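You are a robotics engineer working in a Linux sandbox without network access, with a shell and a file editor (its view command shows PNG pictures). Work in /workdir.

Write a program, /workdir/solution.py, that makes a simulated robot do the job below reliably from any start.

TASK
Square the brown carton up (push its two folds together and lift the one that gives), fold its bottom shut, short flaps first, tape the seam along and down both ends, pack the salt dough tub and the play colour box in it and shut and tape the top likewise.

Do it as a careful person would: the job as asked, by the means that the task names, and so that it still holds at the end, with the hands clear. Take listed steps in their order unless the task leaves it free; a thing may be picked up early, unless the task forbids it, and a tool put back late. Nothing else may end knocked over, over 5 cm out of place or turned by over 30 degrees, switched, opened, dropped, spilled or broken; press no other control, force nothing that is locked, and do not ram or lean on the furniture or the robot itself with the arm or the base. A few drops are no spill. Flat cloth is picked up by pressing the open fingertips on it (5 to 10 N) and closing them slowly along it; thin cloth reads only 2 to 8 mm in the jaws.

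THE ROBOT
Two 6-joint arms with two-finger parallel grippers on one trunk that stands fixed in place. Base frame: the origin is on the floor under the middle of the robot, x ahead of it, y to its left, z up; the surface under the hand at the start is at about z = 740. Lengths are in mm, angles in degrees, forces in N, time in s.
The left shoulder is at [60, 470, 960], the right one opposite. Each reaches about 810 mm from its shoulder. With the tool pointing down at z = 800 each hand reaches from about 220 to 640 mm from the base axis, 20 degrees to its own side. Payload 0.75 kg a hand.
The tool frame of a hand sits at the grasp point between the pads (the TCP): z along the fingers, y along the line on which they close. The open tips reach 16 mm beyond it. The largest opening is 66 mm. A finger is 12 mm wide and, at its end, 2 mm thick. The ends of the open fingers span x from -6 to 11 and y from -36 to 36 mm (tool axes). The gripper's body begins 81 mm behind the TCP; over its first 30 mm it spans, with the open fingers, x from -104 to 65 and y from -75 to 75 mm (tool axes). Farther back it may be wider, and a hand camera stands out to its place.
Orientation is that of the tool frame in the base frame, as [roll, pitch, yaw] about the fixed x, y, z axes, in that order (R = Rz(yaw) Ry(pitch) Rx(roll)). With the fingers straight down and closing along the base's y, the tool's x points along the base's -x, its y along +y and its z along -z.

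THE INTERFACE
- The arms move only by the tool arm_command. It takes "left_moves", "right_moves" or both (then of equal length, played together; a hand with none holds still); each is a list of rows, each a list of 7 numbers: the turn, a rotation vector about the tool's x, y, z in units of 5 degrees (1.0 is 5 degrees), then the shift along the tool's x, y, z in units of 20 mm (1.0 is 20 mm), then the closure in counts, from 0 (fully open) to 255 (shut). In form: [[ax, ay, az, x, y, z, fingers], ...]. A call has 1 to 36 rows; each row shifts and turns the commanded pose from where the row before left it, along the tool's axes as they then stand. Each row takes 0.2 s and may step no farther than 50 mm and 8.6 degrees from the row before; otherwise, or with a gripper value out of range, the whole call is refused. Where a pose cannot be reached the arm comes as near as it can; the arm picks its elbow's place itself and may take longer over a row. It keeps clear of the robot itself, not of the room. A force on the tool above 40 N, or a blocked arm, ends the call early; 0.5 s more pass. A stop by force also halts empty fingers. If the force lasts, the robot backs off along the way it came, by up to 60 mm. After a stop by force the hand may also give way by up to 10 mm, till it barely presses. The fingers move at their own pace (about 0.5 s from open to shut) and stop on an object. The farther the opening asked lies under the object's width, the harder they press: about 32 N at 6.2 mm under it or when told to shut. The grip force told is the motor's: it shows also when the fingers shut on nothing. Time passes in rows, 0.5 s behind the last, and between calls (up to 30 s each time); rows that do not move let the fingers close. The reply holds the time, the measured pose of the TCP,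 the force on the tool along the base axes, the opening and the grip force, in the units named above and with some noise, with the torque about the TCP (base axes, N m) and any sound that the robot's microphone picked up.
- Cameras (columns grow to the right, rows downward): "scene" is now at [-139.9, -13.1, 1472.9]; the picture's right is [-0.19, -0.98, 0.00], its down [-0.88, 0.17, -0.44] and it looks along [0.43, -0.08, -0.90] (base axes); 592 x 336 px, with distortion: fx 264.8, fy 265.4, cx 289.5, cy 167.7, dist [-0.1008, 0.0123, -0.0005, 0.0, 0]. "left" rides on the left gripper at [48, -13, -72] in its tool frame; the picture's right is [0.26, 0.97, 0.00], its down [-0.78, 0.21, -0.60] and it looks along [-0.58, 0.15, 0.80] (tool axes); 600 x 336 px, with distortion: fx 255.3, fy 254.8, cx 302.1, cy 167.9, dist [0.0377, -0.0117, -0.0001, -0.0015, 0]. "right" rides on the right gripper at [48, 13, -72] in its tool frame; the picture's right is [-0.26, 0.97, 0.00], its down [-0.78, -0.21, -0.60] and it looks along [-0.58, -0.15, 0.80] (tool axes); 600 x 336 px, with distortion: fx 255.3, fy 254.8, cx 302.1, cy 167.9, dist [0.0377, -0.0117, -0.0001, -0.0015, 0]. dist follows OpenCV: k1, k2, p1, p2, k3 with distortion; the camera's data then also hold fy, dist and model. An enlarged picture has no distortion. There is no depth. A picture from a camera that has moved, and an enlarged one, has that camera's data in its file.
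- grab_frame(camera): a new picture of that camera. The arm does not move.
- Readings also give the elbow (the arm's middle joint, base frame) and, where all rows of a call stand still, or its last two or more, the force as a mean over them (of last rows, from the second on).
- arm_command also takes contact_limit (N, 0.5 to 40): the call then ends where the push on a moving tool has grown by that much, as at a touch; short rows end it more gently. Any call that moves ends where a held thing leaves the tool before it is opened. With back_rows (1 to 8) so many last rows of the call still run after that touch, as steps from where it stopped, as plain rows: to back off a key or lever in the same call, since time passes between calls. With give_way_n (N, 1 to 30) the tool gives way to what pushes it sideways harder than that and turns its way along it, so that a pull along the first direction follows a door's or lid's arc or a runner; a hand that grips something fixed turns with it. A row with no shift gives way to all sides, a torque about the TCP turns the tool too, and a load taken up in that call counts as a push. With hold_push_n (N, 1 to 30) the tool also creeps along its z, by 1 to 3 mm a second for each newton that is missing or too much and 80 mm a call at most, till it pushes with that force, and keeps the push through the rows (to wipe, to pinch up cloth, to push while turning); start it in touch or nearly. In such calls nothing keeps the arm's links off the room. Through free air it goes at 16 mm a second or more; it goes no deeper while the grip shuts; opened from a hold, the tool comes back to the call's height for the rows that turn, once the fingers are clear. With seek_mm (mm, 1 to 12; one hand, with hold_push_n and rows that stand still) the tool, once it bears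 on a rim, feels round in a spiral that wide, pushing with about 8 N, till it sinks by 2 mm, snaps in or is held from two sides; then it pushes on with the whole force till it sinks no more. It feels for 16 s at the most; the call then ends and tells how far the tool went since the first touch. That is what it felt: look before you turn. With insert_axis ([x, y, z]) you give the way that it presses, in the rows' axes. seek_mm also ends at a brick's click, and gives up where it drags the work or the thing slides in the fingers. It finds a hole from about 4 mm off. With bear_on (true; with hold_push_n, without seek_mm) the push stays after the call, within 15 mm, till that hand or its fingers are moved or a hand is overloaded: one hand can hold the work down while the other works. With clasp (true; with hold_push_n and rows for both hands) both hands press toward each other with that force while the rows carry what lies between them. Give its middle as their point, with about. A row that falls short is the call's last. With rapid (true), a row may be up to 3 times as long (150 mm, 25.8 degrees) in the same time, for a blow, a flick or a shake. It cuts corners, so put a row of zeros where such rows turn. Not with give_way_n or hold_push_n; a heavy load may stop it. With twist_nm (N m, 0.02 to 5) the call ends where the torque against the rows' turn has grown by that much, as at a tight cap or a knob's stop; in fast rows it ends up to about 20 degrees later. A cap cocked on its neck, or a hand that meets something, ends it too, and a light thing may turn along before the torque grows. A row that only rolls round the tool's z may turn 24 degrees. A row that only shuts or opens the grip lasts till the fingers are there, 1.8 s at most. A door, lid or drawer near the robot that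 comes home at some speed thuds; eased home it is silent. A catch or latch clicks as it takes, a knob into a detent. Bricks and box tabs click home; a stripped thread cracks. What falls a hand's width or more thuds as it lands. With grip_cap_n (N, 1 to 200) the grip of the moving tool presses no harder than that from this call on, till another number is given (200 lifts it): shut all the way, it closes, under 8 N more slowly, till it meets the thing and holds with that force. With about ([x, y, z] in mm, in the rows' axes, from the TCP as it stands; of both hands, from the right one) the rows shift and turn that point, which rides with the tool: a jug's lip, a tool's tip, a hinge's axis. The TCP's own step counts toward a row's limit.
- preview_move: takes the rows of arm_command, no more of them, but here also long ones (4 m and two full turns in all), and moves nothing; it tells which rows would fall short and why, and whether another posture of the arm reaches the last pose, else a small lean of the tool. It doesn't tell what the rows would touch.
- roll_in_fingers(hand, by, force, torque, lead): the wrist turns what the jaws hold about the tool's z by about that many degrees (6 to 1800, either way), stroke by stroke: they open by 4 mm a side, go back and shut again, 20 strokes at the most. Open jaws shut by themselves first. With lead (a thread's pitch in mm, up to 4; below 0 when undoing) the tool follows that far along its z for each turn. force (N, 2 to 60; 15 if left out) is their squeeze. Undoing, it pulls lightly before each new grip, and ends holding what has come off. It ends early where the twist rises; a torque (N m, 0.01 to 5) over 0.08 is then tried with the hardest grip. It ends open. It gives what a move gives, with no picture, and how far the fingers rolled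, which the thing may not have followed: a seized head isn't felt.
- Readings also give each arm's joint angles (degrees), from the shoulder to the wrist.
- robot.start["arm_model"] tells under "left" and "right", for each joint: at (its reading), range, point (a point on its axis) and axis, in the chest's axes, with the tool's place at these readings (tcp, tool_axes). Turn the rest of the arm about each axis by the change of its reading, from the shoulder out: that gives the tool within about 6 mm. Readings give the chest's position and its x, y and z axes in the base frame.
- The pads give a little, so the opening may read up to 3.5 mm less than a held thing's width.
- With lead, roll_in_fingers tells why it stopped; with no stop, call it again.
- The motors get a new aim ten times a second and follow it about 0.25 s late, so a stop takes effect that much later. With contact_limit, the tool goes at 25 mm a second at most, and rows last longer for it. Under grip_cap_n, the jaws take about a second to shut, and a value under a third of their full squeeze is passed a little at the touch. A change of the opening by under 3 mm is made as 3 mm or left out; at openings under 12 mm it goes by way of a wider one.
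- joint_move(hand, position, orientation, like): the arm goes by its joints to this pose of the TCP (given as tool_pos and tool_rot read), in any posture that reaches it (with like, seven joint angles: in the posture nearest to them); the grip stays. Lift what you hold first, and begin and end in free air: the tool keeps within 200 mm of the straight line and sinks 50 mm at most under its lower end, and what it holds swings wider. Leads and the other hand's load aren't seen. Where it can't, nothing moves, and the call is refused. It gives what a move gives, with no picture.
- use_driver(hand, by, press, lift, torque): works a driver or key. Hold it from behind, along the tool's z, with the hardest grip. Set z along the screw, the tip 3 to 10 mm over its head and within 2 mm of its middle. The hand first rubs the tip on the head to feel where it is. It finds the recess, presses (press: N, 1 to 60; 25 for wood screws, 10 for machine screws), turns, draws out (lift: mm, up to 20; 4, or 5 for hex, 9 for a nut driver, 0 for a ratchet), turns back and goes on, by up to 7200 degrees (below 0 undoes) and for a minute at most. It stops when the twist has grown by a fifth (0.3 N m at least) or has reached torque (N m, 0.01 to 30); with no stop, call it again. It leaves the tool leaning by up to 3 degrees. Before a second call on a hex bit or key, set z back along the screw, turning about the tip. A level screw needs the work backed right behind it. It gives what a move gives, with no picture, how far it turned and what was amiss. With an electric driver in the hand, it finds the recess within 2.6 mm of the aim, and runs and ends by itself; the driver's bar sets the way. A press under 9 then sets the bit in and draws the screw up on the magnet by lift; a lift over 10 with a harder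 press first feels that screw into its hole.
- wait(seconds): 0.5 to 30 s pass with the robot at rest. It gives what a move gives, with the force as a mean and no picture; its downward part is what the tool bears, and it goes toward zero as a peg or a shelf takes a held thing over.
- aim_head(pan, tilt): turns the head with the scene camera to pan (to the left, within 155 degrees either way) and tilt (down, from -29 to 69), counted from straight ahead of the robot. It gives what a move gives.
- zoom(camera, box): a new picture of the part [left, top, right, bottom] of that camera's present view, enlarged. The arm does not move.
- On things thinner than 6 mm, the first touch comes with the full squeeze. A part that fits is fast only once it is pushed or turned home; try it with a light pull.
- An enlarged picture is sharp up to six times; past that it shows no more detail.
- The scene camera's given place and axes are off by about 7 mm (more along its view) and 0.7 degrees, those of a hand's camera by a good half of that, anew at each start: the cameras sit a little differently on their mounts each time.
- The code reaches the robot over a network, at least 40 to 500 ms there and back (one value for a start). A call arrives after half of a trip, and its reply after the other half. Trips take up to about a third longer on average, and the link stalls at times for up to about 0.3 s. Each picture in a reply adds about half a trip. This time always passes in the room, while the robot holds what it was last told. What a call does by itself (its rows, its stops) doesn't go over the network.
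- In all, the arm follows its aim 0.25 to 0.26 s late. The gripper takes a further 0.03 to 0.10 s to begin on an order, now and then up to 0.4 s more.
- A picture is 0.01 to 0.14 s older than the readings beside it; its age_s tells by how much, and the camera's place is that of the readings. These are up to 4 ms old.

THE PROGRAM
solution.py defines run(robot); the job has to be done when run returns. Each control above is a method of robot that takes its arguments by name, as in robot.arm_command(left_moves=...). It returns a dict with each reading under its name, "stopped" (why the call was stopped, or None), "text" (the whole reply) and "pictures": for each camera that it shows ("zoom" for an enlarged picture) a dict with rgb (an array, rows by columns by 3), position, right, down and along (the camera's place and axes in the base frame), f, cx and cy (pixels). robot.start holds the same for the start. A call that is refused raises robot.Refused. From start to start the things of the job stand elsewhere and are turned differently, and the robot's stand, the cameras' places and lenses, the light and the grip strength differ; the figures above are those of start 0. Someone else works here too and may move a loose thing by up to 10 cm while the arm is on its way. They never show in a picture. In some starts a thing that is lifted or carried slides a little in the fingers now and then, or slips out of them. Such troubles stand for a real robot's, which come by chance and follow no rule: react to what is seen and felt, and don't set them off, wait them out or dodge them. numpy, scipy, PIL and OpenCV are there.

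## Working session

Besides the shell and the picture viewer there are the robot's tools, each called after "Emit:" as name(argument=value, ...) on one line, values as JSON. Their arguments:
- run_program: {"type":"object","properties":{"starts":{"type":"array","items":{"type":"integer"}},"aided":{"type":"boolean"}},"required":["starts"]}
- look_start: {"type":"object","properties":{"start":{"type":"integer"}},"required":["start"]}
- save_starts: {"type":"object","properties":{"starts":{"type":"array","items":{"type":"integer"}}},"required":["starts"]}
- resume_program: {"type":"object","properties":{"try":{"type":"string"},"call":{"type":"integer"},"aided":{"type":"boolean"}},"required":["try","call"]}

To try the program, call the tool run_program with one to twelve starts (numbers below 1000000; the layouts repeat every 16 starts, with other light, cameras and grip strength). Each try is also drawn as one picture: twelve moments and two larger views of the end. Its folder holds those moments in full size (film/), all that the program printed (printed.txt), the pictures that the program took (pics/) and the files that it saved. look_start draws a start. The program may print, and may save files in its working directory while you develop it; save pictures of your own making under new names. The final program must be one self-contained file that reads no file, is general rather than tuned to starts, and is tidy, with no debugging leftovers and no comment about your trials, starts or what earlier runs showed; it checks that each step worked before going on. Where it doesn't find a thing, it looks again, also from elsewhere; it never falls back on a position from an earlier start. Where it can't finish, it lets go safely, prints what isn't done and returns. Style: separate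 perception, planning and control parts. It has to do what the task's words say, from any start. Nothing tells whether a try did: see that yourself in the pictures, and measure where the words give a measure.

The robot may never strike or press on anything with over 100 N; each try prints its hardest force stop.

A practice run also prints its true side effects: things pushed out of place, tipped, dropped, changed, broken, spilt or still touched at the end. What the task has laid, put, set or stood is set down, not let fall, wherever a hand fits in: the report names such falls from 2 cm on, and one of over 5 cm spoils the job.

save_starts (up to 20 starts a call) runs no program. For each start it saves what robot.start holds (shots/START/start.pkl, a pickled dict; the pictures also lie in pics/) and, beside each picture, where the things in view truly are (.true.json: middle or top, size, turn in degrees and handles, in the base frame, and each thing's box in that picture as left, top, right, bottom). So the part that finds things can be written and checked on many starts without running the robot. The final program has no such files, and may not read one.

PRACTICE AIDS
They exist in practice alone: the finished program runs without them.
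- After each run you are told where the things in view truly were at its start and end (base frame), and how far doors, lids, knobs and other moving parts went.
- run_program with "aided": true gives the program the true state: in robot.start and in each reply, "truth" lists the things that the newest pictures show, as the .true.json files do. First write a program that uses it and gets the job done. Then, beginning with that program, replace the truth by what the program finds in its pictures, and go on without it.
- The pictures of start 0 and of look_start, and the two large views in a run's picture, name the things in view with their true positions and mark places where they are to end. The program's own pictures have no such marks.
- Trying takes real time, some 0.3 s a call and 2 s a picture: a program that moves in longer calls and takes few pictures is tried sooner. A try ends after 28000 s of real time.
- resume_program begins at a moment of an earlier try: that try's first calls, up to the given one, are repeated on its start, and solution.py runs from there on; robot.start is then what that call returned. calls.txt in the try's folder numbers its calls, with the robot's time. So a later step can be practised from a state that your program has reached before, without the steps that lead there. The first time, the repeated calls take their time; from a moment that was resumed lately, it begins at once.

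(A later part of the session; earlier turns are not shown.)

View /workdir/view/v174a.png

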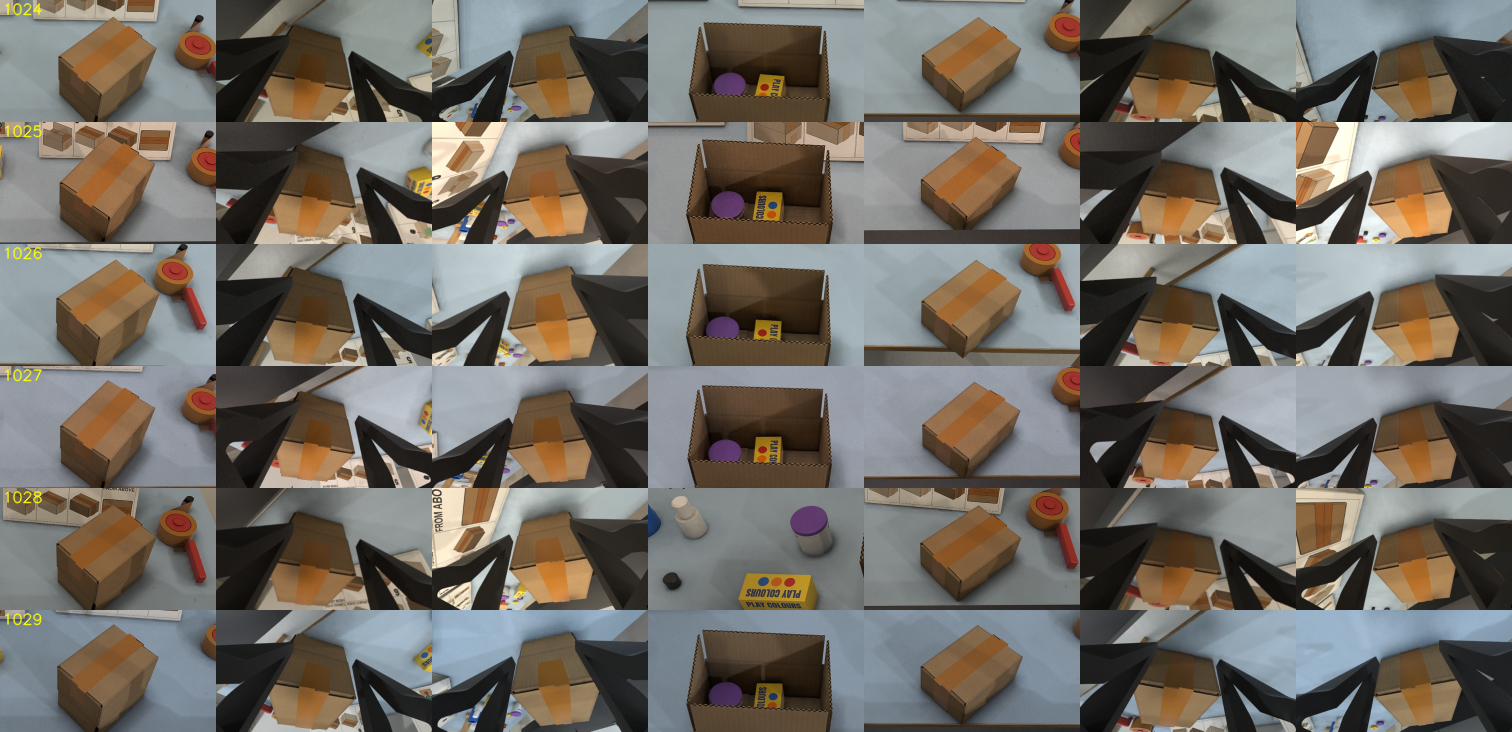

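```bash
cd /workdir && python3 dev/verify.py 174_start1030 174_start1031 174_start1032 174_start1033 174_start1034 174_start1035 && cp view/m.png view/v174b.png; cat dev/sheet.py | head -30; python3 dev/sheet.py 174_start1028 400 470 4 view/s1028.png
```

```text
174_start1030 [317, 631] single left pictures [393, 433]
174_start1031 [409, 691] single left pictures [483, 508]
174_start1032 [335, 625] single left pictures [406, 431]
174_start1033 [354, 653] single left pictures [431, 457]
174_start1034 [346, 652] single left pictures [418, 442]
174_start1035 [371, 672] single left pictures [446, 481]
"""sheet.py run first last [cols]: the run's own pictures in that range, small"""
import sys,glob,os,cv2,numpy as np
d='/workdir/runs/'+sys.argv[1]; a,b=int(sys.argv[2]),int(sys.argv[3]); cols=int(sys.argv[4]) if len(sys.argv)>4 else 6
F=sorted((int(os.path.basename(f).split('_')[0]),f) for f in glob.glob(d+'/pics/*.png'))
ims=[]
for n,f in F:
    if a<=n<=b:
        im=cv2.resize(cv2.imread(f),(240,136),interpolation=cv2.INTER_AREA); cv2.putText(im,str(n),(2,14),0,.5,(0,255,255),1,cv2.LINE_AA); ims.append(im)
ims+=[np.zeros_like(ims[0])]*(-len(ims)%cols)
cv2.imwrite(sys.argv[5] if len(sys.argv)>5 else '/workdir/view/m.png',np.vstack([np.hstack(ims[i:i+cols]) for i in range(0,len(ims),cols)])); print(len(ims))
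20
```

View /workdir/view/v174b.png

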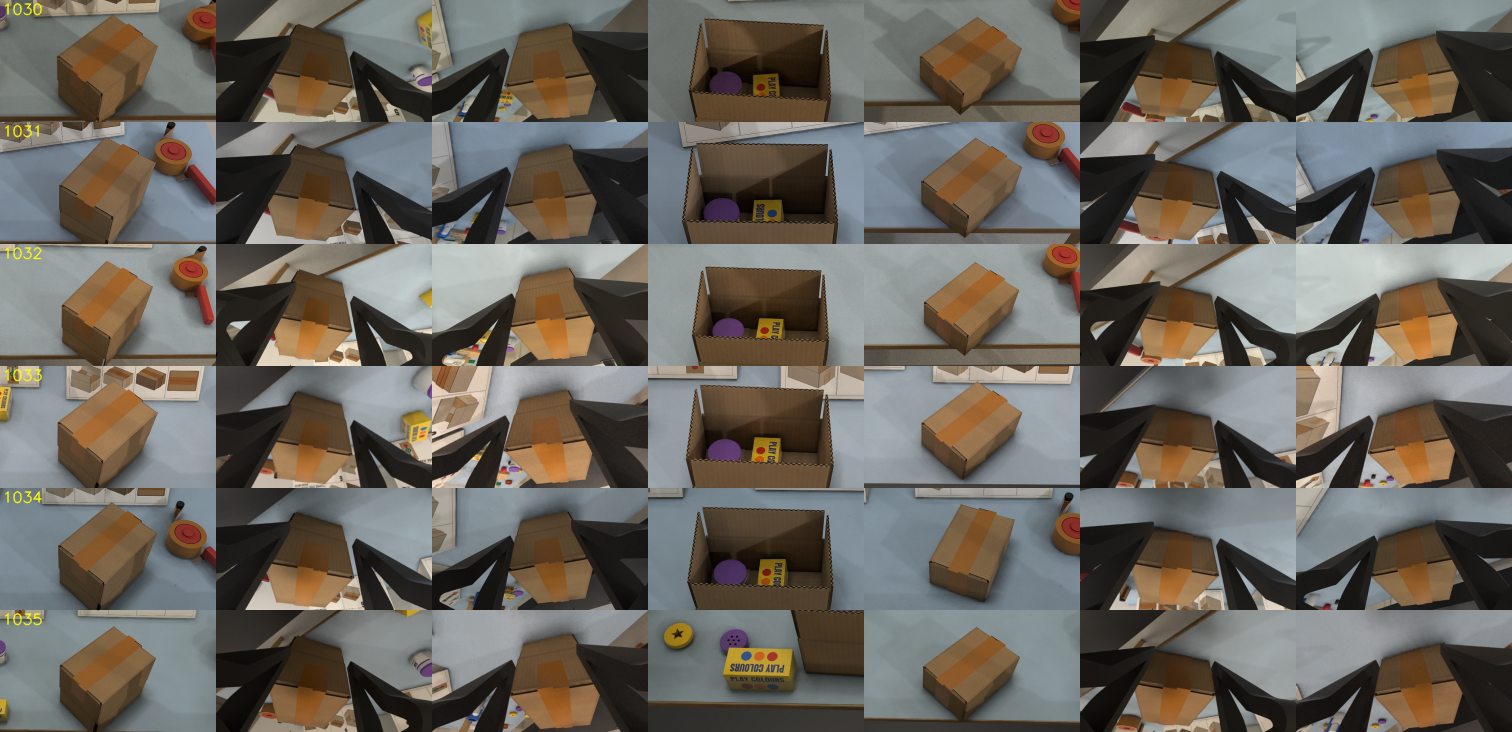

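View /workdir/view/s1028.png

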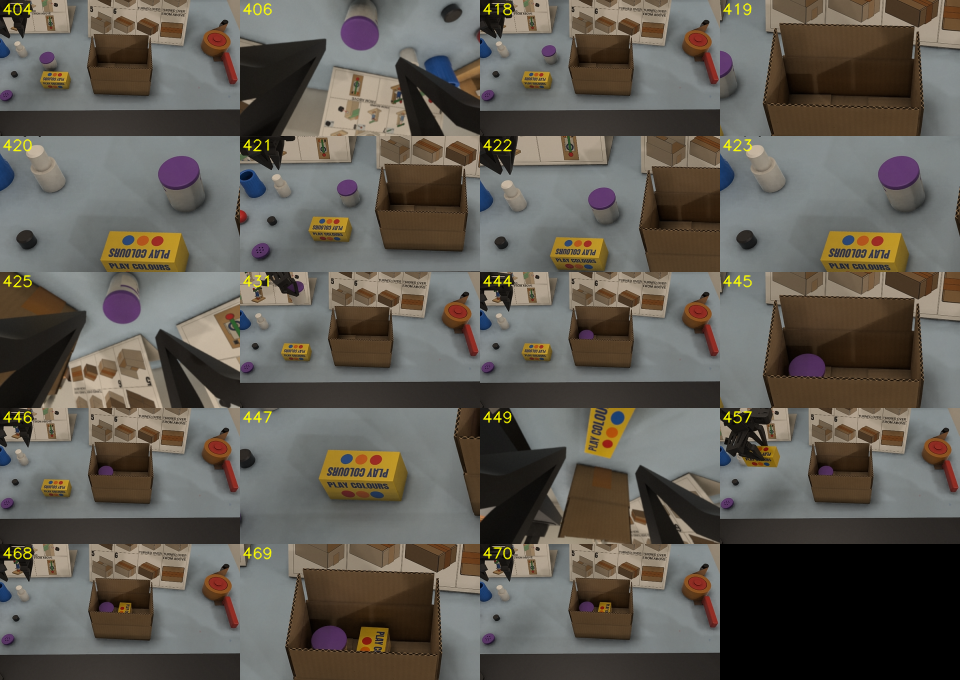

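```bash
cd /workdir && sed -n '1,3p' runs/174_start1028/calls.txt | cut -c1-200; awk '$1+0>=404 && $1+0<=419' runs/174_start1028/calls.txt | cut -c1-230; echo; awk '$1+0>=432 && $1+0<=455' runs/174_start1024/calls.txt | cut -c1-230; cat runs/174_start1024/printed.txt | head; ls runs/174_start1024
```

```text
1 2.0 s joint_move
2 4.5 s joint_move
3 6.0 s aim_head
404 667.3 s grab_frame
405 669.1 s arm_command
406 671.6 s arm_command
407 672.5 s arm_command
408 673.4 s arm_command
409 674.3 s arm_command
410 675.9 s arm_command
411 679.4 s arm_command
412 679.6 s zoom
413 684.1 s arm_command
414 686.6 s arm_command
415 688.5 s arm_command
416 690.3 s arm_command
417 691.4 s arm_command
418 694.9 s arm_command
419 695.9 s arm_command

432 657.8 s zoom
433 658.3 s zoom
434 661.3 s arm_command
435 661.4 s grab_frame
436 663.0 s arm_command
437 665.4 s arm_command
438 666.2 s arm_command
439 667.0 s arm_command
440 668.7 s arm_command
441 672.1 s arm_command
442 672.2 s zoom
443 675.8 s arm_command
444 678.2 s arm_command
445 680.0 s arm_command
446 681.2 s arm_command
447 682.0 s arm_command
448 685.4 s arm_command
449 686.4 s arm_command
450 689.6 s arm_command
451 690.5 s joint_move
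452 690.6 s zoom
453 691.1 s zoom
454 691.3 s zoom
455 694.2 s arm_command
The carton is packed, and taped at the bottom and the top.
calls.txt
film
film.png
pics
printed.txt
solution.py
```

```bash
cd /workdir && python3 dev/sheet.py 174_start1024 430 505 6 view/s1.png; python3 dev/sheet.py 174_start1030 390 460 6 view/s2.png; python3 dev/sheet.py 174_start1035 444 505 6 view/s3.png; python3 dev/sheet.py 174_start1034 535 660 6 view/s4.png; python3 - <<'E'
import cv2,numpy as np
ims=[cv2.imread(f'/workdir/view/s{i}.png') for i in (1,2)]
cv2.imwrite('/workdir/view/sa.png',np.vstack(ims))
ims=[cv2.imread(f'/workdir/view/s{i}.png') for i in (3,4)]
cv2.imwrite('/workdir/view/sb.png',np.vstack(ims))
E
```

```text
24
18
18
18
```

View /workdir/view/sa.png

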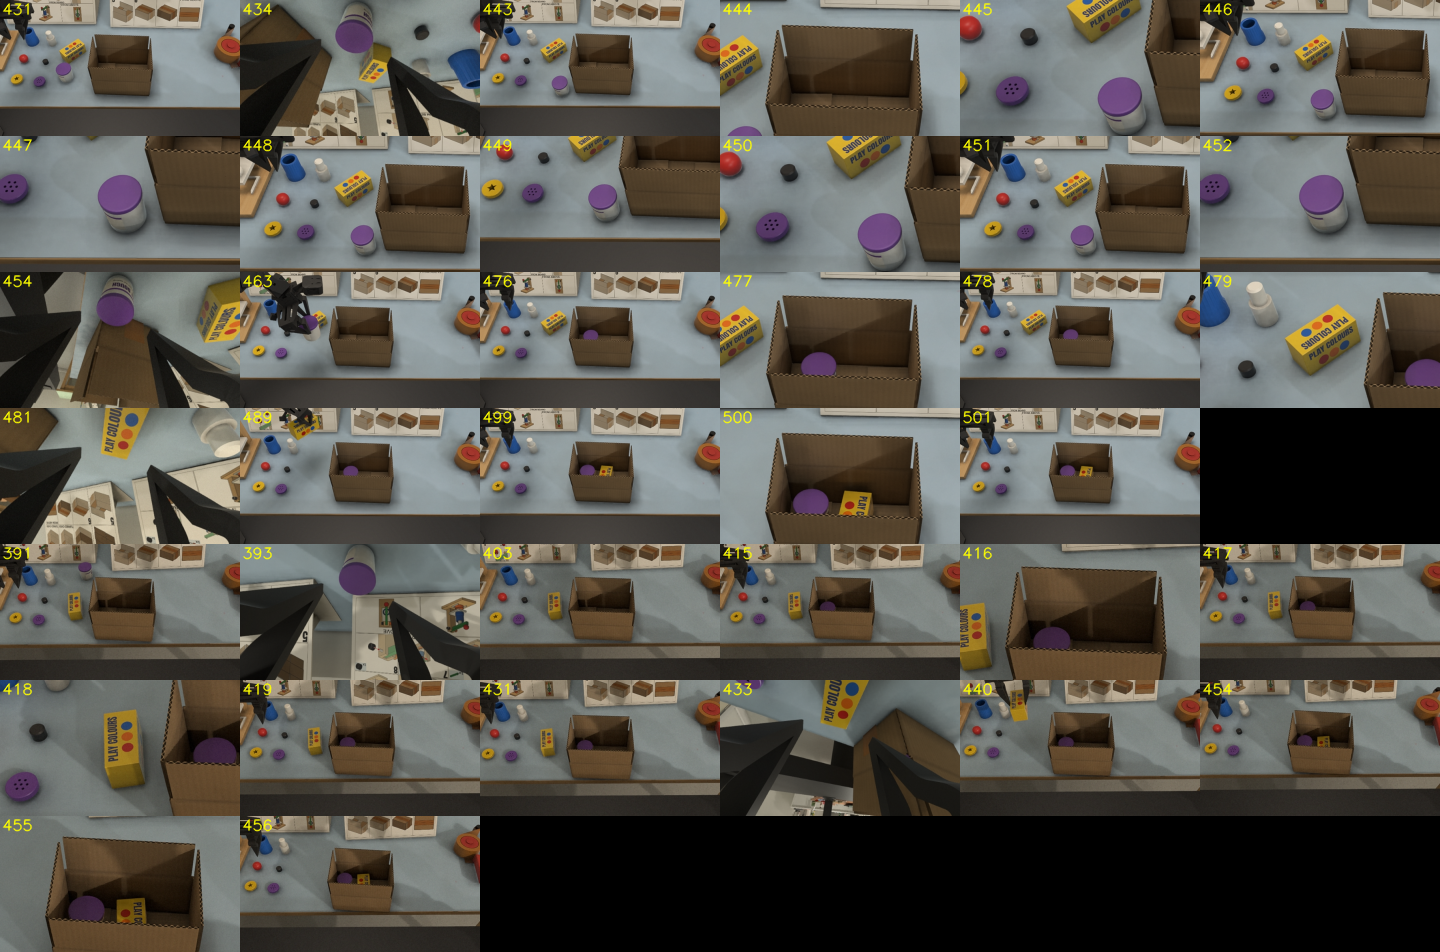

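View /workdir/view/sb.png

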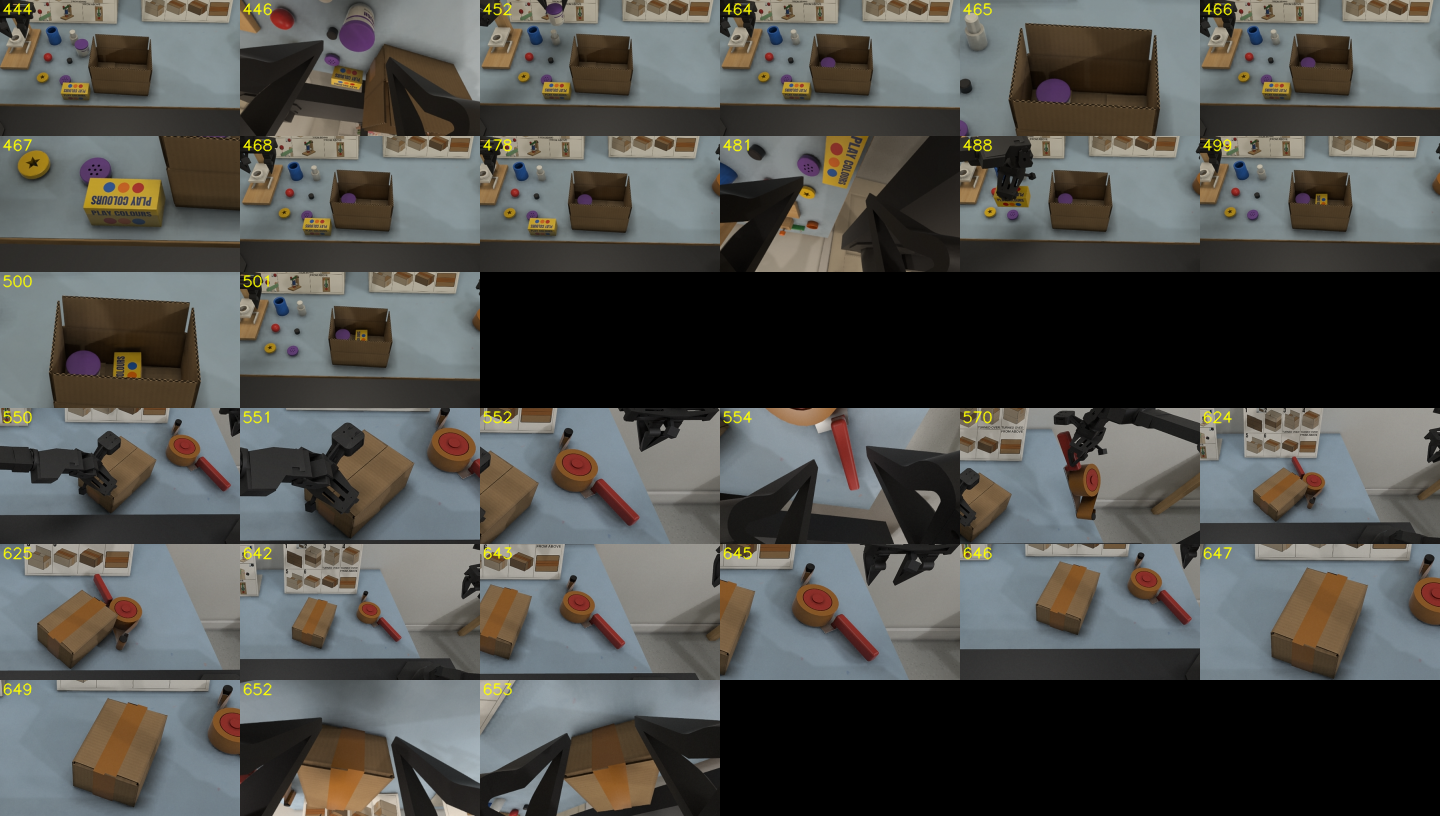

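```bash
cd /workdir && echo 1028; awk '$1+0>=372 && $1+0<=392 {printf "%s %s %s | ", $1,$2,$4}' runs/174_start1028/calls.txt; echo; echo 1024; awk '$1+0>=400 && $1+0<=436 {printf "%s %s %s | ", $1,$2,$4}' runs/174_start1024/calls.txt; echo; echo 1034;  awk '$1+0>=545 && $1+0<=601 {printf "%s %s %s | ", $1,$2,$4}' runs/174_start1034/calls.txt; echo; cat runs/174_start1028/pics/406_left.json | cut -c1-600; grep -n "def seize" -A62 src/b_control.py src/h_job.py | cut -c1-150 | head -90
```

```text
1028
372 620.9 arm_command | 373 623.0 arm_command | 374 623.2 zoom | 375 623.8 zoom | 376 624.0 zoom | 377 624.4 zoom | 378 624.8 zoom | 379 625.2 zoom | 380 628.8 arm_command | 381 628.9 grab_frame | 382 630.5 arm_command | 383 633.1 arm_command | 384 634.0 arm_command | 385 635.7 arm_command | 386 639.2 arm_command | 387 639.4 zoom | 388 643.6 arm_command | 389 646.1 arm_command | 390 647.0 arm_command | 391 647.9 arm_command | 392 649.8 arm_command | 
1024
400 616.2 zoom | 401 616.4 zoom | 402 616.6 zoom | 403 616.8 zoom | 404 617.1 zoom | 405 617.4 zoom | 406 617.6 zoom | 407 618.0 zoom | 408 622.1 arm_command | 409 622.2 grab_frame | 410 624.0 arm_command | 411 626.5 arm_command | 412 627.5 arm_command | 413 628.3 arm_command | 414 629.1 arm_command | 415 630.5 arm_command | 416 633.9 arm_command | 417 634.1 zoom | 418 638.8 arm_command | 419 641.3 arm_command | 420 642.1 arm_command | 421 642.9 arm_command | 422 643.7 arm_command | 423 645.6 arm_command | 424 647.7 arm_command | 425 648.7 arm_command | 426 652.1 arm_command | 427 652.9 arm_command | 428 656.1 arm_command | 429 657.0 joint_move | 430 657.1 zoom | 431 657.6 zoom | 432 657.8 zoom | 433 658.3 zoom | 434 661.3 arm_command | 435 661.4 grab_frame | 436 663.0 arm_command | 
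1034
545 903.2 arm_command | 546 905.7 arm_command | 547 906.7 arm_command | 548 907.8 arm_command | 549 910.0 arm_command | 550 910.9 arm_command | 551 911.8 arm_command | 552 912.6 arm_command | 553 913.7 arm_command | 554 914.8 arm_command | 555 915.8 arm_command | 556 917.5 arm_command | 557 919.1 arm_command | 558 920.3 arm_command | 559 922.4 arm_command | 560 926.7 arm_command | 561 928.8 arm_command | 562 929.7 arm_command | 563 933.0 arm_command | 564 939.8 arm_command | 565 940.9 arm_command | 566 942.3 arm_command | 567 943.1 arm_command | 568 945.9 arm_command | 569 946.8 joint_move | 570 947.7 joint_move | 571 949.3 joint_move | 572 949.5 zoom | 573 950.1 zoom | 574 952.3 joint_move | 575 955.6 arm_command | 576 957.5 arm_command | 577 958.3 arm_command | 578 961.0 arm_command | 579 964.3 arm_command | 580 971.2 arm_command | 581 972.4 arm_command | 582 979.3 arm_command | 583 982.0 arm_command | 584 987.5 arm_command | 585 988.6 arm_command | 586 990.6 arm_command | 587 996.9 arm_command | 588 998.6 joint_move | 589 998.7 zoom | 590 999.4 zoom | 591 1001.5 joint_move | 592 1001.7 zoom | 593 1002.0 zoom | 594 1002.6 zoom | 595 1003.3 zoom | 596 1009.7 arm_command | 597 1010.9 arm_command | 598 1011.1 grab_frame | 599 1011.4 grab_frame | 600 1013.0 arm_command | 601 1019.2 arm_command | 
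{"position": [303.3, 296.7, 928.7], "right": [-0.2371, 0.959, -0.1552], "down": [0.4798, 0.2545, 0.8397], "along": [0.8447, 0.1247, -0.5206], "f": 255.3, "cx": 302.1, "cy": 167.9, "fy": 254.8, "dist": [0.0377, -0.0117, -0.0001, -0.0015, 0], "model": "radial", "age_s": 0.095}
src/h_job.py:144:    def seize(self, arm, thing, grip):
src/h_job.py-145-        """Lower the open hand round the tub or the box, and shut it."""
src/h_job.py-146-        rig = self.rig
src/h_job.py-147-        rig.move({arm: [grip + HOVER, grip + 45 * Z]})
src/h_job.py-148-        rig.settle(arm, within=3)
src/h_job.py-149-        rig.move({arm: grip}, step=5, contact_limit=20)
src/h_job.py-150-        rig.settle(arm)
src/h_job.py-151-        self.taken[arm] = thing, grip
src/h_job.py-152-        rig.grip(arm, SHUT, grip_cap_n=GRIP_FORCE)
src/h_job.py-153-        self.check_hold(arm, thing)
src/h_job.py-154-
src/h_job.py-155-    def holds(self, arm, thing):
src/h_job.py-156-        return WIDTHS[thing][0] < arm.opening < WIDTHS[thing][1]
src/h_job.py-157-
src/h_job.py-158-    def check_hold(self, arm, thing):
src/h_job.py-159-        if not self.holds(arm, thing):
src/h_job.py-160-            raise Stopped(f'the {thing.name} is not in the hand')
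src/h_job.py-161-
src/h_job.py-162-    def let_go(self, arm, opening=66):
src/h_job.py-163-        arm.push, arm.load = np.zeros(3), Load()
src/h_job.py-164-        self.rig.grip(arm, closure(opening), grip_cap_n=200)
src/h_job.py-165-        self.taken.pop(arm, None)
src/h_job.py-166-
src/h_job.py-167-    def set_down(self, arm, pose):
src/h_job.py-168-        """Lower what the hand holds till it stands."""
src/h_job.py-169-        self.rig.move({arm: pose + 12 * Z}, step=12)
src/h_job.py-170-        self.rig.touch(arm, 28)
src/h_job.py-171-
src/h_job.py-172-    def stand_tub(self, place):
src/h_job.py-173-        """Take the tub that lies on its side, and stand it up where it is."""
src/h_job.py-174-        ease, hand, grip, standing = righting(self.room(TUB, FLAT_CARTON), place)
src/h_job.py-175-        if ease < -4:
src/h_job.py-176-            raise Stopped('the tub lies out of reach')
src/h_job.py-177-        arm, lift = self.rig.arms[hand], 1.5 * HOVER
src/h_job.py-178-        arm.closure = OPEN
src/h_job.py-179-        self.rig.travel({arm: grip + lift})
src/h_job.py-180-        self.seize(arm, TUB, grip)
src/h_job.py-181-        self.rig.move({arm: grip + lift}, step=15)
src/h_job.py-182-        self.rig.travel({arm: standing + lift}, step=20)
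src/h_job.py-183-        self.taken[arm] = TUB, standing
src/h_job.py-184-        self.set_down(arm, standing)
src/h_job.py-185-        self.let_go(arm)
src/h_job.py-186-        self.rest(arm)
src/h_job.py-187-
src/h_job.py-188-    def packing_station(self, thing, place):
src/h_job.py-189-        """The best place for the open carton while a thing is packed from where it stands, and the ease of that."""
src/h_job.py-190-        ease = lambda carton: packing_ease(self.room(thing, FLAT_CARTON, carton=carton), thing, place)
src/h_job.py-191-        return first_good([self.stations.packing + vec(0, -shift, LID) for shift in (0, 20, 40, 55)], ease, 11)
src/h_job.py-192-
src/h_job.py-193-    def park(self, thing):
src/h_job.py-194-        """Stand the tub or the box where the left hand can take it for packing, and out of the way till then."""
src/h_job.py-195-        def attempt(count):
src/h_job.py-196-            if count == 3 and self.carton is not None:
src/h_job.py-197-                self.bring_back()
src/h_job.py-198-            if thing is TUB and (count > 2 or not self.unmoved(TUB)):
src/h_job.py-199-                lying = self.eyes.lying_tub(self.map)
src/h_job.py-200-                if lying is not None:
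src/h_job.py-201-                    return self.stand_tub(lying)
src/h_job.py-202-            place, room, slack = self.find(thing), self.room(thing, FLAT_CARTON), 5 * count
src/h_job.py-203-            out_of_the_way = self.carton is not None or parking_margin(room, self.stations, thing, place) > 2 - slack
src/h_job.py-204-            if out_of_the_way and self.packing_station(thing, place)[1] > max(1, 5 - slack):
src/h_job.py-205-                return True
src/h_job.py-206-            arm = first_good(self.arms, lambda arm: best_grip(room, arm.hand, thing, place, PARKING[thing])[0], 0)[0]
```

```bash
cd /workdir && echo 1028; awk '$1+0>=358 && $1+0<=375 {printf "%s %s %s | ", $1,$2,$4}' runs/174_start1028/calls.txt; echo; echo 1024; awk '$1+0>=385 && $1+0<=400 {printf "%s %s %s | ", $1,$2,$4}' runs/174_start1024/calls.txt; echo; cmp solution.py bak/solution_174.py && cat > solution.py <<'E'
def run(robot):
    print(robot.start.get('stopped'))
    print({k: robot.start[k] for k in ('left_tool_pos', 'left_opening', 'right_tool_pos', 'right_opening')})
E
```

```text
1028
358 601.0 arm_command | 359 601.9 arm_command | 360 604.6 arm_command | 361 604.8 zoom | 362 607.3 arm_command | 363 607.4 grab_frame | 364 609.0 arm_command | 365 611.6 arm_command | 366 612.5 arm_command | 367 613.4 arm_command | 368 614.2 arm_command | 369 616.9 arm_command | 370 618.0 arm_command | 371 619.3 arm_command | 372 620.9 arm_command | 373 623.0 arm_command | 374 623.2 zoom | 375 623.8 zoom | 
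1024
385 595.4 arm_command | 386 598.0 arm_command | 387 598.2 zoom | 388 601.1 arm_command | 389 601.2 grab_frame | 390 602.9 arm_command | 391 605.3 arm_command | 392 606.2 arm_command | 393 609.0 arm_command | 394 610.0 arm_command | 395 611.2 arm_command | 396 612.8 arm_command | 397 615.5 arm_command | 398 615.6 zoom | 399 616.0 zoom | 400 616.2 zoom | 
```

Emit:
resume_program(try="174_start1028", call=371)

```text
start 1028: the program ran to its end; ended at 619 s after 0 calls; force stops 0; side effects: none; picture: runs/175_start1028/film.png
truly, at the start (base frame, mm): brown carton middle [405.0, 51.0, 742.0], turned -97.0 degrees; salt dough tub middle [414.0, 316.0, 771.0], turned 116.0 degrees; brown carton inside top [363.0, 56.0, 813.0], turned -97.0 degrees; play colour box middle [372.0, 217.0, 765.0], turned -7.0 degrees; brown carton back bottom flap middle [304.0, -77.0, 751.0], turned to 0.0 degrees (shut 90.0, open 0.0); brown carton back wall middle [387.0, -88.0, 751.0], turned to 178.0 degrees (shut 90.0, open 0.0); brown carton front bottom flap middle [322.0, 62.0, 742.0], turned to 0.0 degrees (shut 90.0, open 0.0); brown carton left bottom flap middle [330.0, 91.0, 748.0], turned to 0.0 degrees (shut 90.0, open 0.0); brown carton left wall middle [409.0, 81.0, 748.0], turned to 2.0 degrees (shut 90.0, open 0.0); brown carton back top flap middle [471.0, -99.0, 751.0], turned to 0.0 degrees (shut 90.0, open 0.0); brown carton front top flap middle [488.0, 40.0, 742.0], turned to 0.0 degrees (shut 90.0, open 0.0); brown carton left top flap middle [488.0, 71.0, 748.0], turned to 0.0 degrees (shut 90.0, open 0.0); carton leaflet middle [625.0, -40.0, 873.0], turned -101.0 degrees; pin cap middle [373.0, 450.0, 749.0], turned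 90.0 degrees; noodle die middle [278.0, 450.0, 747.0], turned 90.0 degrees; press piston middle [478.0, 445.0, 777.0], turned 90.0 degrees
truly, at the end (base frame, mm): brown carton middle [426.0, 25.0, 790.0], turned -93.0 degrees; salt dough tub middle [448.0, 242.0, 771.0], turned 113.0 degrees; brown carton inside top [355.0, 29.0, 748.0], turned -93.0 degrees; play colour box middle [333.0, 274.0, 765.0], turned 87.0 degrees; pin cap middle [373.0, 450.0, 749.0], turned 90.0 degrees; press piston middle [478.0, 445.0, 777.0], turned 90.0 degrees; noodle die middle [278.0, 450.0, 747.0], turned 90.0 degrees; brown carton left top flap middle [359.0, 129.0, 870.0], turned to -0.5 degrees (shut 90.0, open 0.0); brown carton left wall middle [359.0, 128.0, 790.0], turned to 88.3 degrees (shut 90.0, open 0.0); lever knob middle [383.0, 540.0, 757.0], turned 90.0 degrees; press barrel middle [488.0, 535.0, 775.0], turned 90.0 degrees; brown carton left bottom flap middle [358.0, 93.0, 746.0], turned to 89.8 degrees (shut 90.0, open 0.0); star die middle [288.0, 540.0, 747.0], turned 90.0 degrees; brown carton front top flap middle [426.0, 25.0, 874.0], turned to -0.2 degrees (shut 90.0, open 0.0); brown carton front bottom flap middle [391.0, 27.0, 742.0], turned to 90.1 degrees (shut 90.0, open 0.0); brown carton back wall middle [283.0, 28.0, 790.0], turned to 91.7 degrees (shut 90.0, open 0.0)
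truly, parts that move: brown carton back bottom flap turns from 90 (shut) to 0 (open) degrees: 0 at the start, -11.4 to 90.4 on the way, 90 at the end; brown carton back wall turns from 90 (shut) to 0 (open) degrees: 178 at the start, 45 to 178 on the way, 91.7 at the end; brown carton front bottom flap turns from 90 (shut) to 0 (open) degrees: 0 at the start, 0 to 90.4 on the way, 90.1 at the end; brown carton left bottom flap turns from 90 (shut) to 0 (open) degrees: 0 at the start, -0.8 to 100.8 on the way, 89.8 at the end; brown carton left wall turns from 90 (shut) to 0 (open) degrees: 2 at the start, 2 to 135 on the way, 88.3 at the end; brown carton back top flap turns from 90 (shut) to 0 (open) degrees: 0 at the start, -2.7 to 4.2 on the way, 1.3 at the end; brown carton front top flap turns from 90 (shut) to 0 (open) degrees: 0 at the start, -2.7 to 4.3 on the way, -0.2 at the end; brown carton left top flap turns from 90 (shut) to 0 (open) degrees: 0 at the start, -0.7 to 0 on the way, -0.5 at the end
None
{'left_tool_pos': [394.4, 306.1, 834.5], 'left_opening': 14.1, 'right_tool_pos': [328.2, -412.0, 1037.1], 'right_opening': 14.8}
```

Emit:
resume_program(try="174_start1034", call=565)

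```text
start 1034: the program ran to its end; ended at 941 s after 0 calls; force stops 0; side effects: none; picture: runs/176_start1034/film.png
truly, at the start (base frame, mm): brown carton middle [365.0, -69.0, 742.0], turned -111.0 degrees; salt dough tub middle [327.0, 167.0, 771.0], turned 158.0 degrees; brown carton inside top [326.0, -54.0, 813.0], turned -111.0 degrees; play colour box middle [461.0, 174.0, 765.0], turned 99.0 degrees; brown carton left wall middle [376.0, -41.0, 748.0], turned to 2.0 degrees (shut 90.0, open 0.0); brown carton back wall middle [315.0, -199.0, 751.0], turned to 178.0 degrees (shut 90.0, open 0.0); brown carton front bottom flap middle [287.0, -39.0, 742.0], turned to 0.0 degrees (shut 90.0, open 0.0); brown carton left bottom flap middle [301.0, -12.0, 748.0], turned to 0.0 degrees (shut 90.0, open 0.0); brown carton back bottom flap middle [237.0, -169.0, 751.0], turned to 0.0 degrees (shut 90.0, open 0.0); brown carton front top flap middle [443.0, -99.0, 742.0], turned to 0.0 degrees (shut 90.0, open 0.0); brown carton left top flap middle [451.0, -69.0, 748.0], turned to 0.0 degrees (shut 90.0, open 0.0); brown carton back top flap middle [393.0, -229.0, 751.0], turned to 0.0 degrees (shut 90.0, open 0.0); pin cap middle [373.0, 400.0, 749.0], turned 90.0 degrees; press piston middle [478.0, 395.0, 777.0], turned 90.0 degrees; noodle die middle [278.0, 400.0, 747.0], turned 90.0 degrees; red tape gun middle [417.0, -396.0, 769.0], turned 27.0 degrees
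truly, at the end (base frame, mm): brown carton middle [394.0, -62.0, 790.0], turned -48.0 degrees; salt dough tub middle [315.0, -57.0, 779.0], turned -46.0 degrees; play colour box middle [357.0, -112.0, 770.0], turned -138.0 degrees; noodle die middle [278.0, 400.0, 747.0], turned 90.0 degrees; pin cap middle [373.0, 400.0, 749.0], turned 90.0 degrees; red tape gun middle [446.0, -265.0, 769.0], turned -165.0 degrees; brown carton right top flap middle [386.0, -162.0, 834.0], turned to 90.8 degrees (shut 90.0, open 0.0); press piston middle [478.0, 395.0, 777.0], turned 90.0 degrees; lever knob middle [383.0, 490.0, 757.0], turned 90.0 degrees; star die middle [288.0, 490.0, 747.0], turned 90.0 degrees; brown carton right wall middle [411.0, -188.0, 790.0], turned to 87.7 degrees (shut 90.0, open 0.0); brown carton back top flap middle [317.0, -139.0, 838.0], turned to 90.2 degrees (shut 90.0, open 0.0); press barrel middle [488.0, 485.0, 775.0], turned 90.0 degrees; brown carton back wall middle [291.0, -163.0, 790.0], turned to 92.3 degrees (shut 90.0, open 0.0); brown carton front top flap middle [367.0, -86.0, 838.0], turned to 90.3 degrees (shut 90.0, open 0.0); press stand middle [435.0, 615.0, 837.0], turned -90.0 degrees
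truly, parts that move: brown carton left wall turns from 90 (shut) to 0 (open) degrees: 2 at the start, 2 to 135 on the way, 87.7 at the end; brown carton back wall turns from 90 (shut) to 0 (open) degrees: 178 at the start, 45 to 178 on the way, 92.3 at the end; brown carton front bottom flap turns from 90 (shut) to 0 (open) degrees: 0 at the start, -1.1 to 90.4 on the way, 90 at the end; brown carton left bottom flap turns from 90 (shut) to 0 (open) degrees: 0 at the start, -0.6 to 101.1 on the way, 89.7 at the end; brown carton back bottom flap turns from 90 (shut) to 0 (open) degrees: 0 at the start, -11.8 to 90.4 on the way, 90 at the end; brown carton front top flap turns from 90 (shut) to 0 (open) degrees: 0 at the start, -1.1 to 90.3 on the way, 90.3 at the end; brown carton left top flap turns from 90 (shut) to 0 (open) degrees: 0 at the start, -0.9 to 93 on the way, 90 at the end; brown carton back top flap turns from 90 (shut) to 0 (open) degrees: 0 at the start, -2.2 to 90.4 on the way, 90.2 at the end
None
{'left_tool_pos': [327.2, 351.0, 1006.6], 'left_opening': 0.0, 'right_tool_pos': [385.9, -375.6, 1020.3], 'right_opening': 14.0}
```

```bash
cd /workdir && cp bak/solution_174.py solution.py && cmp solution.py runs/174_start1024/solution.py && echo same; grep -n -i -E "\b(trial|run [0-9]|start [0-9]|debug|truth|aided|todo|earlier run)" solution.py | head; grep -n -E "open\(|np\.load|imread|imwrite|pickle" solution.py | head; grep -c "print(" solution.py; grep -n "^# \|^import\|^from" solution.py | head -40
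```

```text
same
10
7:from copy import copy
8:from itertools import combinations, product
10:import cv2
11:import numpy as np
12:from scipy.optimize import least_squares, minimize
13:from scipy.sparse import coo_matrix
14:from scipy.sparse.csgraph import connected_components
15:from scipy.spatial.transform import Rotation
17:# ======================================================================== geometry
100:# Points of the tool: midway between the fingertips, and the open hand's outer and inner fingertip.
109:# ======================================================================== arm model
116:# How the soft joints give: their stiffness in N m a degree, their play by friction, and their sag by weight.
192:# ======================================================================== the things' shapes
241:# The tape gun, about its middle: x from the handle to the roller, z away from the side plate that it lies on.
266:# An end of the carton is told by the angles of its short and its long flaps.
284:# Heights over the carton's middle: of a shut end, and of the edges of open flaps.
289:# ======================================================================== perception: cameras
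431:# ======================================================================== perception: colours and outlines
433:# Colours as tints against the table's.
437:# Parts of the table that fill one enlarged picture each.
692:# ======================================================================== perception: looking
844:# ======================================================================== planning
850:# Joint angles of the right arm: out of the head's sight, and showing the table to the hand's camera from many sides.
1071:# The stages of pushing the folds together: the angle that the right fold is lifted to, and the force.
1155:# How far the gun hangs down from the fingers, where it is turned in the air, and where its roller meets an end wall.
1334:# ======================================================================== control
1559:# ======================================================================== the job
1562:# The jaws' openings that tell that a thing is held.
```

Emit:
run_program(starts=[1036,1037,1038,1039,1040,1041,1042,1043,1044,1045,1046,1047])

```text
start 1036: the program ran to its end; ended at 1088 s after 588 calls; force stops 0; side effects: none; picture: runs/177_start1036/film.png
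truly, at the start (base frame, mm): brown carton middle [403.0, 5.0, 742.0], turned -90.0 degrees; salt dough tub middle [442.0, 196.0, 771.0], turned 13.0 degrees; brown carton inside top [361.0, 5.0, 813.0], turned -90.0 degrees; play colour box middle [466.0, 296.0, 765.0], turned -91.0 degrees; brown carton back bottom flap middle [319.0, -135.0, 751.0], turned to 0.0 degrees (shut 90.0, open 0.0); brown carton back wall middle [403.0, -135.0, 751.0], turned to 178.0 degrees (shut 90.0, open 0.0); brown carton front bottom flap middle [319.0, 5.0, 742.0], turned to 0.0 degrees (shut 90.0, open 0.0); brown carton left bottom flap middle [323.0, 35.0, 748.0], turned to 0.0 degrees (shut 90.0, open 0.0); brown carton back top flap middle [487.0, -135.0, 751.0], turned to 0.0 degrees (shut 90.0, open 0.0); brown carton left wall middle [403.0, 35.0, 748.0], turned to 2.0 degrees (shut 90.0, open 0.0); brown carton front top flap middle [487.0, 5.0, 742.0], turned to 0.0 degrees (shut 90.0, open 0.0); brown carton left top flap middle [483.0, 35.0, 748.0], turned to 0.0 degrees (shut 90.0, open 0.0); noodle die middle [328.0, 450.0, 747.0], turned 90.0 degrees; pin cap middle [423.0, 450.0, 749.0], turned 90.0 degrees; red tape gun middle [442.0, -371.0, 769.0], turned 10.0 degrees; press piston middle [528.0, 445.0, 777.0], turned 90.0 degrees
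truly, at the end (base frame, mm): brown carton middle [390.0, -65.0, 790.0], turned -46.0 degrees; noodle die middle [328.0, 450.0, 747.0], turned 90.0 degrees; red tape gun middle [451.0, -375.0, 769.0], turned 2.0 degrees; pin cap middle [423.0, 450.0, 749.0], turned 90.0 degrees; brown carton right top flap middle [385.0, -166.0, 834.0], turned to 90.3 degrees (shut 90.0, open 0.0); brown carton back top flap middle [316.0, -144.0, 838.0], turned to 90.1 degrees (shut 90.0, open 0.0); brown carton right wall middle [411.0, -190.0, 790.0], turned to 87.8 degrees (shut 90.0, open 0.0); brown carton back wall middle [290.0, -169.0, 790.0], turned to 92.2 degrees (shut 90.0, open 0.0); star die middle [338.0, 540.0, 747.0], turned 90.0 degrees; press piston middle [528.0, 445.0, 777.0], turned 90.0 degrees; lever knob middle [433.0, 540.0, 757.0], turned 90.0 degrees; brown carton front top flap middle [365.0, -90.0, 838.0], turned to 90.3 degrees (shut 90.0, open 0.0); press barrel middle [538.0, 535.0, 775.0], turned 90.0 degrees; brown carton left top flap middle [295.0, -68.0, 834.0], turned to 90.0 degrees (shut 90.0, open 0.0); brown carton left wall middle [270.0, -44.0, 790.0], turned to 87.8 degrees (shut 90.0, open 0.0); press stand middle [486.0, 665.0, 837.0], turned -90.0 degrees
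truly, parts that move: brown carton back bottom flap turns from 90 (shut) to 0 (open) degrees: 0 at the start, -10.6 to 90.4 on the way, 90 at the end; brown carton back wall turns from 90 (shut) to 0 (open) degrees: 178 at the start, 45 to 178 on the way, 92.2 at the end; brown carton front bottom flap turns from 90 (shut) to 0 (open) degrees: 0 at the start, -0.9 to 90.4 on the way, 90 at the end; brown carton left bottom flap turns from 90 (shut) to 0 (open) degrees: 0 at the start, -0.6 to 98.2 on the way, 89.7 at the end; brown carton back top flap turns from 90 (shut) to 0 (open) degrees: 0 at the start, -0.8 to 90.4 on the way, 90.1 at the end; brown carton left wall turns from 90 (shut) to 0 (open) degrees: 2 at the start, 2 to 135 on the way, 87.8 at the end; brown carton front top flap turns from 90 (shut) to 0 (open) degrees: 0 at the start, -2.7 to 90.4 on the way, 90.3 at the end; brown carton left top flap turns from 90 (shut) to 0 (open) degrees: 0 at the start, -1.8 to 94.8 on the way, 90 at the end
The carton is packed, and taped at the bottom and the top.

start 1037: the program ran to its end; ended at 1056 s after 618 calls; force stops 0; side effects: none; picture: runs/177_start1037/film.png
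truly, at the start (base frame, mm): brown carton middle [472.0, -160.0, 742.0], turned -115.0 degrees; salt dough tub middle [321.0, 33.0, 771.0], turned 117.0 degrees; brown carton inside top [434.0, -142.0, 813.0], turned -115.0 degrees; play colour box middle [523.0, 30.0, 765.0], turned 80.0 degrees; brown carton back wall middle [413.0, -287.0, 751.0], turned to 178.0 degrees (shut 90.0, open 0.0); brown carton back bottom flap middle [337.0, -251.0, 751.0], turned to 0.0 degrees (shut 90.0, open 0.0); brown carton back top flap middle [489.0, -322.0, 751.0], turned to 0.0 degrees (shut 90.0, open 0.0); brown carton left wall middle [485.0, -132.0, 748.0], turned to 2.0 degrees (shut 90.0, open 0.0); brown carton front bottom flap middle [396.0, -124.0, 742.0], turned to 0.0 degrees (shut 90.0, open 0.0); brown carton left bottom flap middle [412.0, -99.0, 748.0], turned to 0.0 degrees (shut 90.0, open 0.0); brown carton front top flap middle [548.0, -195.0, 742.0], turned to 0.0 degrees (shut 90.0, open 0.0); brown carton left top flap middle [557.0, -166.0, 748.0], turned to 0.0 degrees (shut 90.0, open 0.0); noodle die middle [328.0, 300.0, 747.0], turned 90.0 degrees; red tape gun middle [448.0, -499.0, 769.0], turned 3.0 degrees; pin cap middle [423.0, 300.0, 749.0], turned 90.0 degrees; press piston middle [528.0, 295.0, 777.0], turned 90.0 degrees
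truly, at the end (base frame, mm): brown carton middle [400.0, -66.0, 790.0], turned -47.0 degrees; noodle die middle [328.0, 300.0, 747.0], turned 90.0 degrees; star die middle [338.0, 390.0, 747.0], turned 90.0 degrees; lever knob middle [433.0, 390.0, 757.0], turned 90.0 degrees; pin cap middle [423.0, 300.0, 749.0], turned 90.0 degrees; red tape gun middle [448.0, -499.0, 769.0], turned 2.0 degrees; brown carton right top flap middle [393.0, -166.0, 834.0], turned to 90.0 degrees (shut 90.0, open 0.0); brown carton back top flap middle [324.0, -143.0, 838.0], turned to 90.2 degrees (shut 90.0, open 0.0); press piston middle [528.0, 295.0, 777.0], turned 90.0 degrees; brown carton right wall middle [418.0, -191.0, 790.0], turned to 87.6 degrees (shut 90.0, open 0.0); press barrel middle [538.0, 385.0, 775.0], turned 90.0 degrees; brown carton back wall middle [298.0, -167.0, 790.0], turned to 92.4 degrees (shut 90.0, open 0.0); press stand middle [485.0, 515.0, 837.0], turned -90.0 degrees; brown carton front top flap middle [374.0, -90.0, 838.0], turned to 90.3 degrees (shut 90.0, open 0.0); brown carton left top flap middle [305.0, -67.0, 834.0], turned to 90.0 degrees (shut 90.0, open 0.0); pivot pin middle [443.0, 645.0, 780.0], turned 90.0 degrees
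truly, parts that move: brown carton back wall turns from 90 (shut) to 0 (open) degrees: 178 at the start, 45 to 178 on the way, 92.4 at the end; brown carton back bottom flap turns from 90 (shut) to 0 (open) degrees: 0 at the start, -10.1 to 90.3 on the way, 90 at the end; brown carton back top flap turns from 90 (shut) to 0 (open) degrees: 0 at the start, -2.3 to 90.3 on the way, 90.2 at the end; brown carton left wall turns from 90 (shut) to 0 (open) degrees: 2 at the start, 2 to 135 on the way, 87.6 at the end; brown carton front bottom flap turns from 90 (shut) to 0 (open) degrees: 0 at the start, -1.6 to 90.4 on the way, 90 at the end; brown carton left bottom flap turns from 90 (shut) to 0 (open) degrees: 0 at the start, -1.1 to 98.3 on the way, 89.7 at the end; brown carton front top flap turns from 90 (shut) to 0 (open) degrees: 0 at the start, -2.3 to 90.3 on the way, 90.3 at the end; brown carton left top flap turns from 90 (shut) to 0 (open) degrees: 0 at the start, -1 to 94.5 on the way, 90 at the end
The carton is packed, and taped at the bottom and the top.

start 1038: the program ran to its end; ended at 1044 s after 636 calls; force stops 0; side effects: none; picture: runs/177_start1038/film.png
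truly, at the start (base frame, mm): salt dough tub middle [338.0, 45.0, 771.0], turned -177.0 degrees; brown carton inside top [455.0, -121.0, 813.0], turned -139.0 degrees; play colour box middle [340.0, 219.0, 765.0], turned -21.0 degrees; brown carton back wall middle [376.0, -244.0, 751.0], turned to 178.0 degrees (shut 90.0, open 0.0); brown carton back bottom flap middle [321.0, -180.0, 751.0], turned to 0.0 degrees (shut 90.0, open 0.0); brown carton back top flap middle [431.0, -307.0, 751.0], turned to 0.0 degrees (shut 90.0, open 0.0); brown carton left wall middle [505.0, -133.0, 748.0], turned to 2.0 degrees (shut 90.0, open 0.0); brown carton front bottom flap middle [427.0, -89.0, 742.0], turned to 0.0 degrees (shut 90.0, open 0.0); brown carton front top flap middle [537.0, -216.0, 742.0], turned to 0.0 degrees (shut 90.0, open 0.0); brown carton left bottom flap middle [453.0, -72.0, 748.0], turned to 0.0 degrees (shut 90.0, open 0.0); red tape gun middle [469.0, -436.0, 769.0], turned -1.0 degrees; brown carton left top flap middle [557.0, -193.0, 748.0], turned to 0.0 degrees (shut 90.0, open 0.0); noodle die middle [328.0, 350.0, 747.0], turned 90.0 degrees; pin cap middle [423.0, 350.0, 749.0], turned 90.0 degrees
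truly, at the end (base frame, mm): brown carton middle [392.0, -66.0, 790.0], turned -45.0 degrees; noodle die middle [328.0, 350.0, 747.0], turned 90.0 degrees; pin cap middle [423.0, 350.0, 749.0], turned 90.0 degrees; star die middle [338.0, 440.0, 747.0], turned 90.0 degrees; lever knob middle [433.0, 440.0, 757.0], turned 90.0 degrees; red tape gun middle [469.0, -437.0, 769.0], turned -3.0 degrees; brown carton right top flap middle [389.0, -166.0, 834.0], turned to 90.0 degrees (shut 90.0, open 0.0); brown carton back top flap middle [319.0, -145.0, 838.0], turned to 90.2 degrees (shut 90.0, open 0.0); press piston middle [528.0, 345.0, 777.0], turned 90.0 degrees; brown carton right wall middle [415.0, -190.0, 790.0], turned to 87.8 degrees (shut 90.0, open 0.0); brown carton back wall middle [294.0, -171.0, 790.0], turned to 92.2 degrees (shut 90.0, open 0.0); press barrel middle [538.0, 435.0, 775.0], turned 90.0 degrees; brown carton front top flap middle [367.0, -91.0, 838.0], turned to 90.3 degrees (shut 90.0, open 0.0); press stand middle [486.0, 565.0, 837.0], turned -90.0 degrees; brown carton left top flap middle [297.0, -70.0, 834.0], turned to 90.0 degrees (shut 90.0, open 0.0); brown carton left wall middle [271.0, -46.0, 790.0], turned to 87.8 degrees (shut 90.0, open 0.0)
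truly, parts that move: brown carton back wall turns from 90 (shut) to 0 (open) degrees: 178 at the start, 45 to 178 on the way, 92.2 at the end; brown carton back bottom flap turns from 90 (shut) to 0 (open) degrees: 0 at the start, -10 to 90.4 on the way, 90 at the end; brown carton back top flap turns from 90 (shut) to 0 (open) degrees: 0 at the start, -2.9 to 90.4 on the way, 90.2 at the end; brown carton left wall turns from 90 (shut) to 0 (open) degrees: 2 at the start, 2 to 135 on the way, 87.8 at the end; brown carton front bottom flap turns from 90 (shut) to 0 (open) degrees: 0 at the start, -1.6 to 90.4 on the way, 90 at the end; brown carton front top flap turns from 90 (shut) to 0 (open) degrees: 0 at the start, -2.9 to 90.3 on the way, 90.3 at the end; brown carton left bottom flap turns from 90 (shut) to 0 (open) degrees: 0 at the start, -0.6 to 95.3 on the way, 89.7 at the end; brown carton left top flap turns from 90 (shut) to 0 (open) degrees: 0 at the start, -1.1 to 96.9 on the way, 90 at the end
The carton is packed, and taped at the bottom and the top.

start 1039: the program ran to its end; ended at 973 s after 600 calls; force stops 0; side effects: none; picture: runs/177_start1039/film.png
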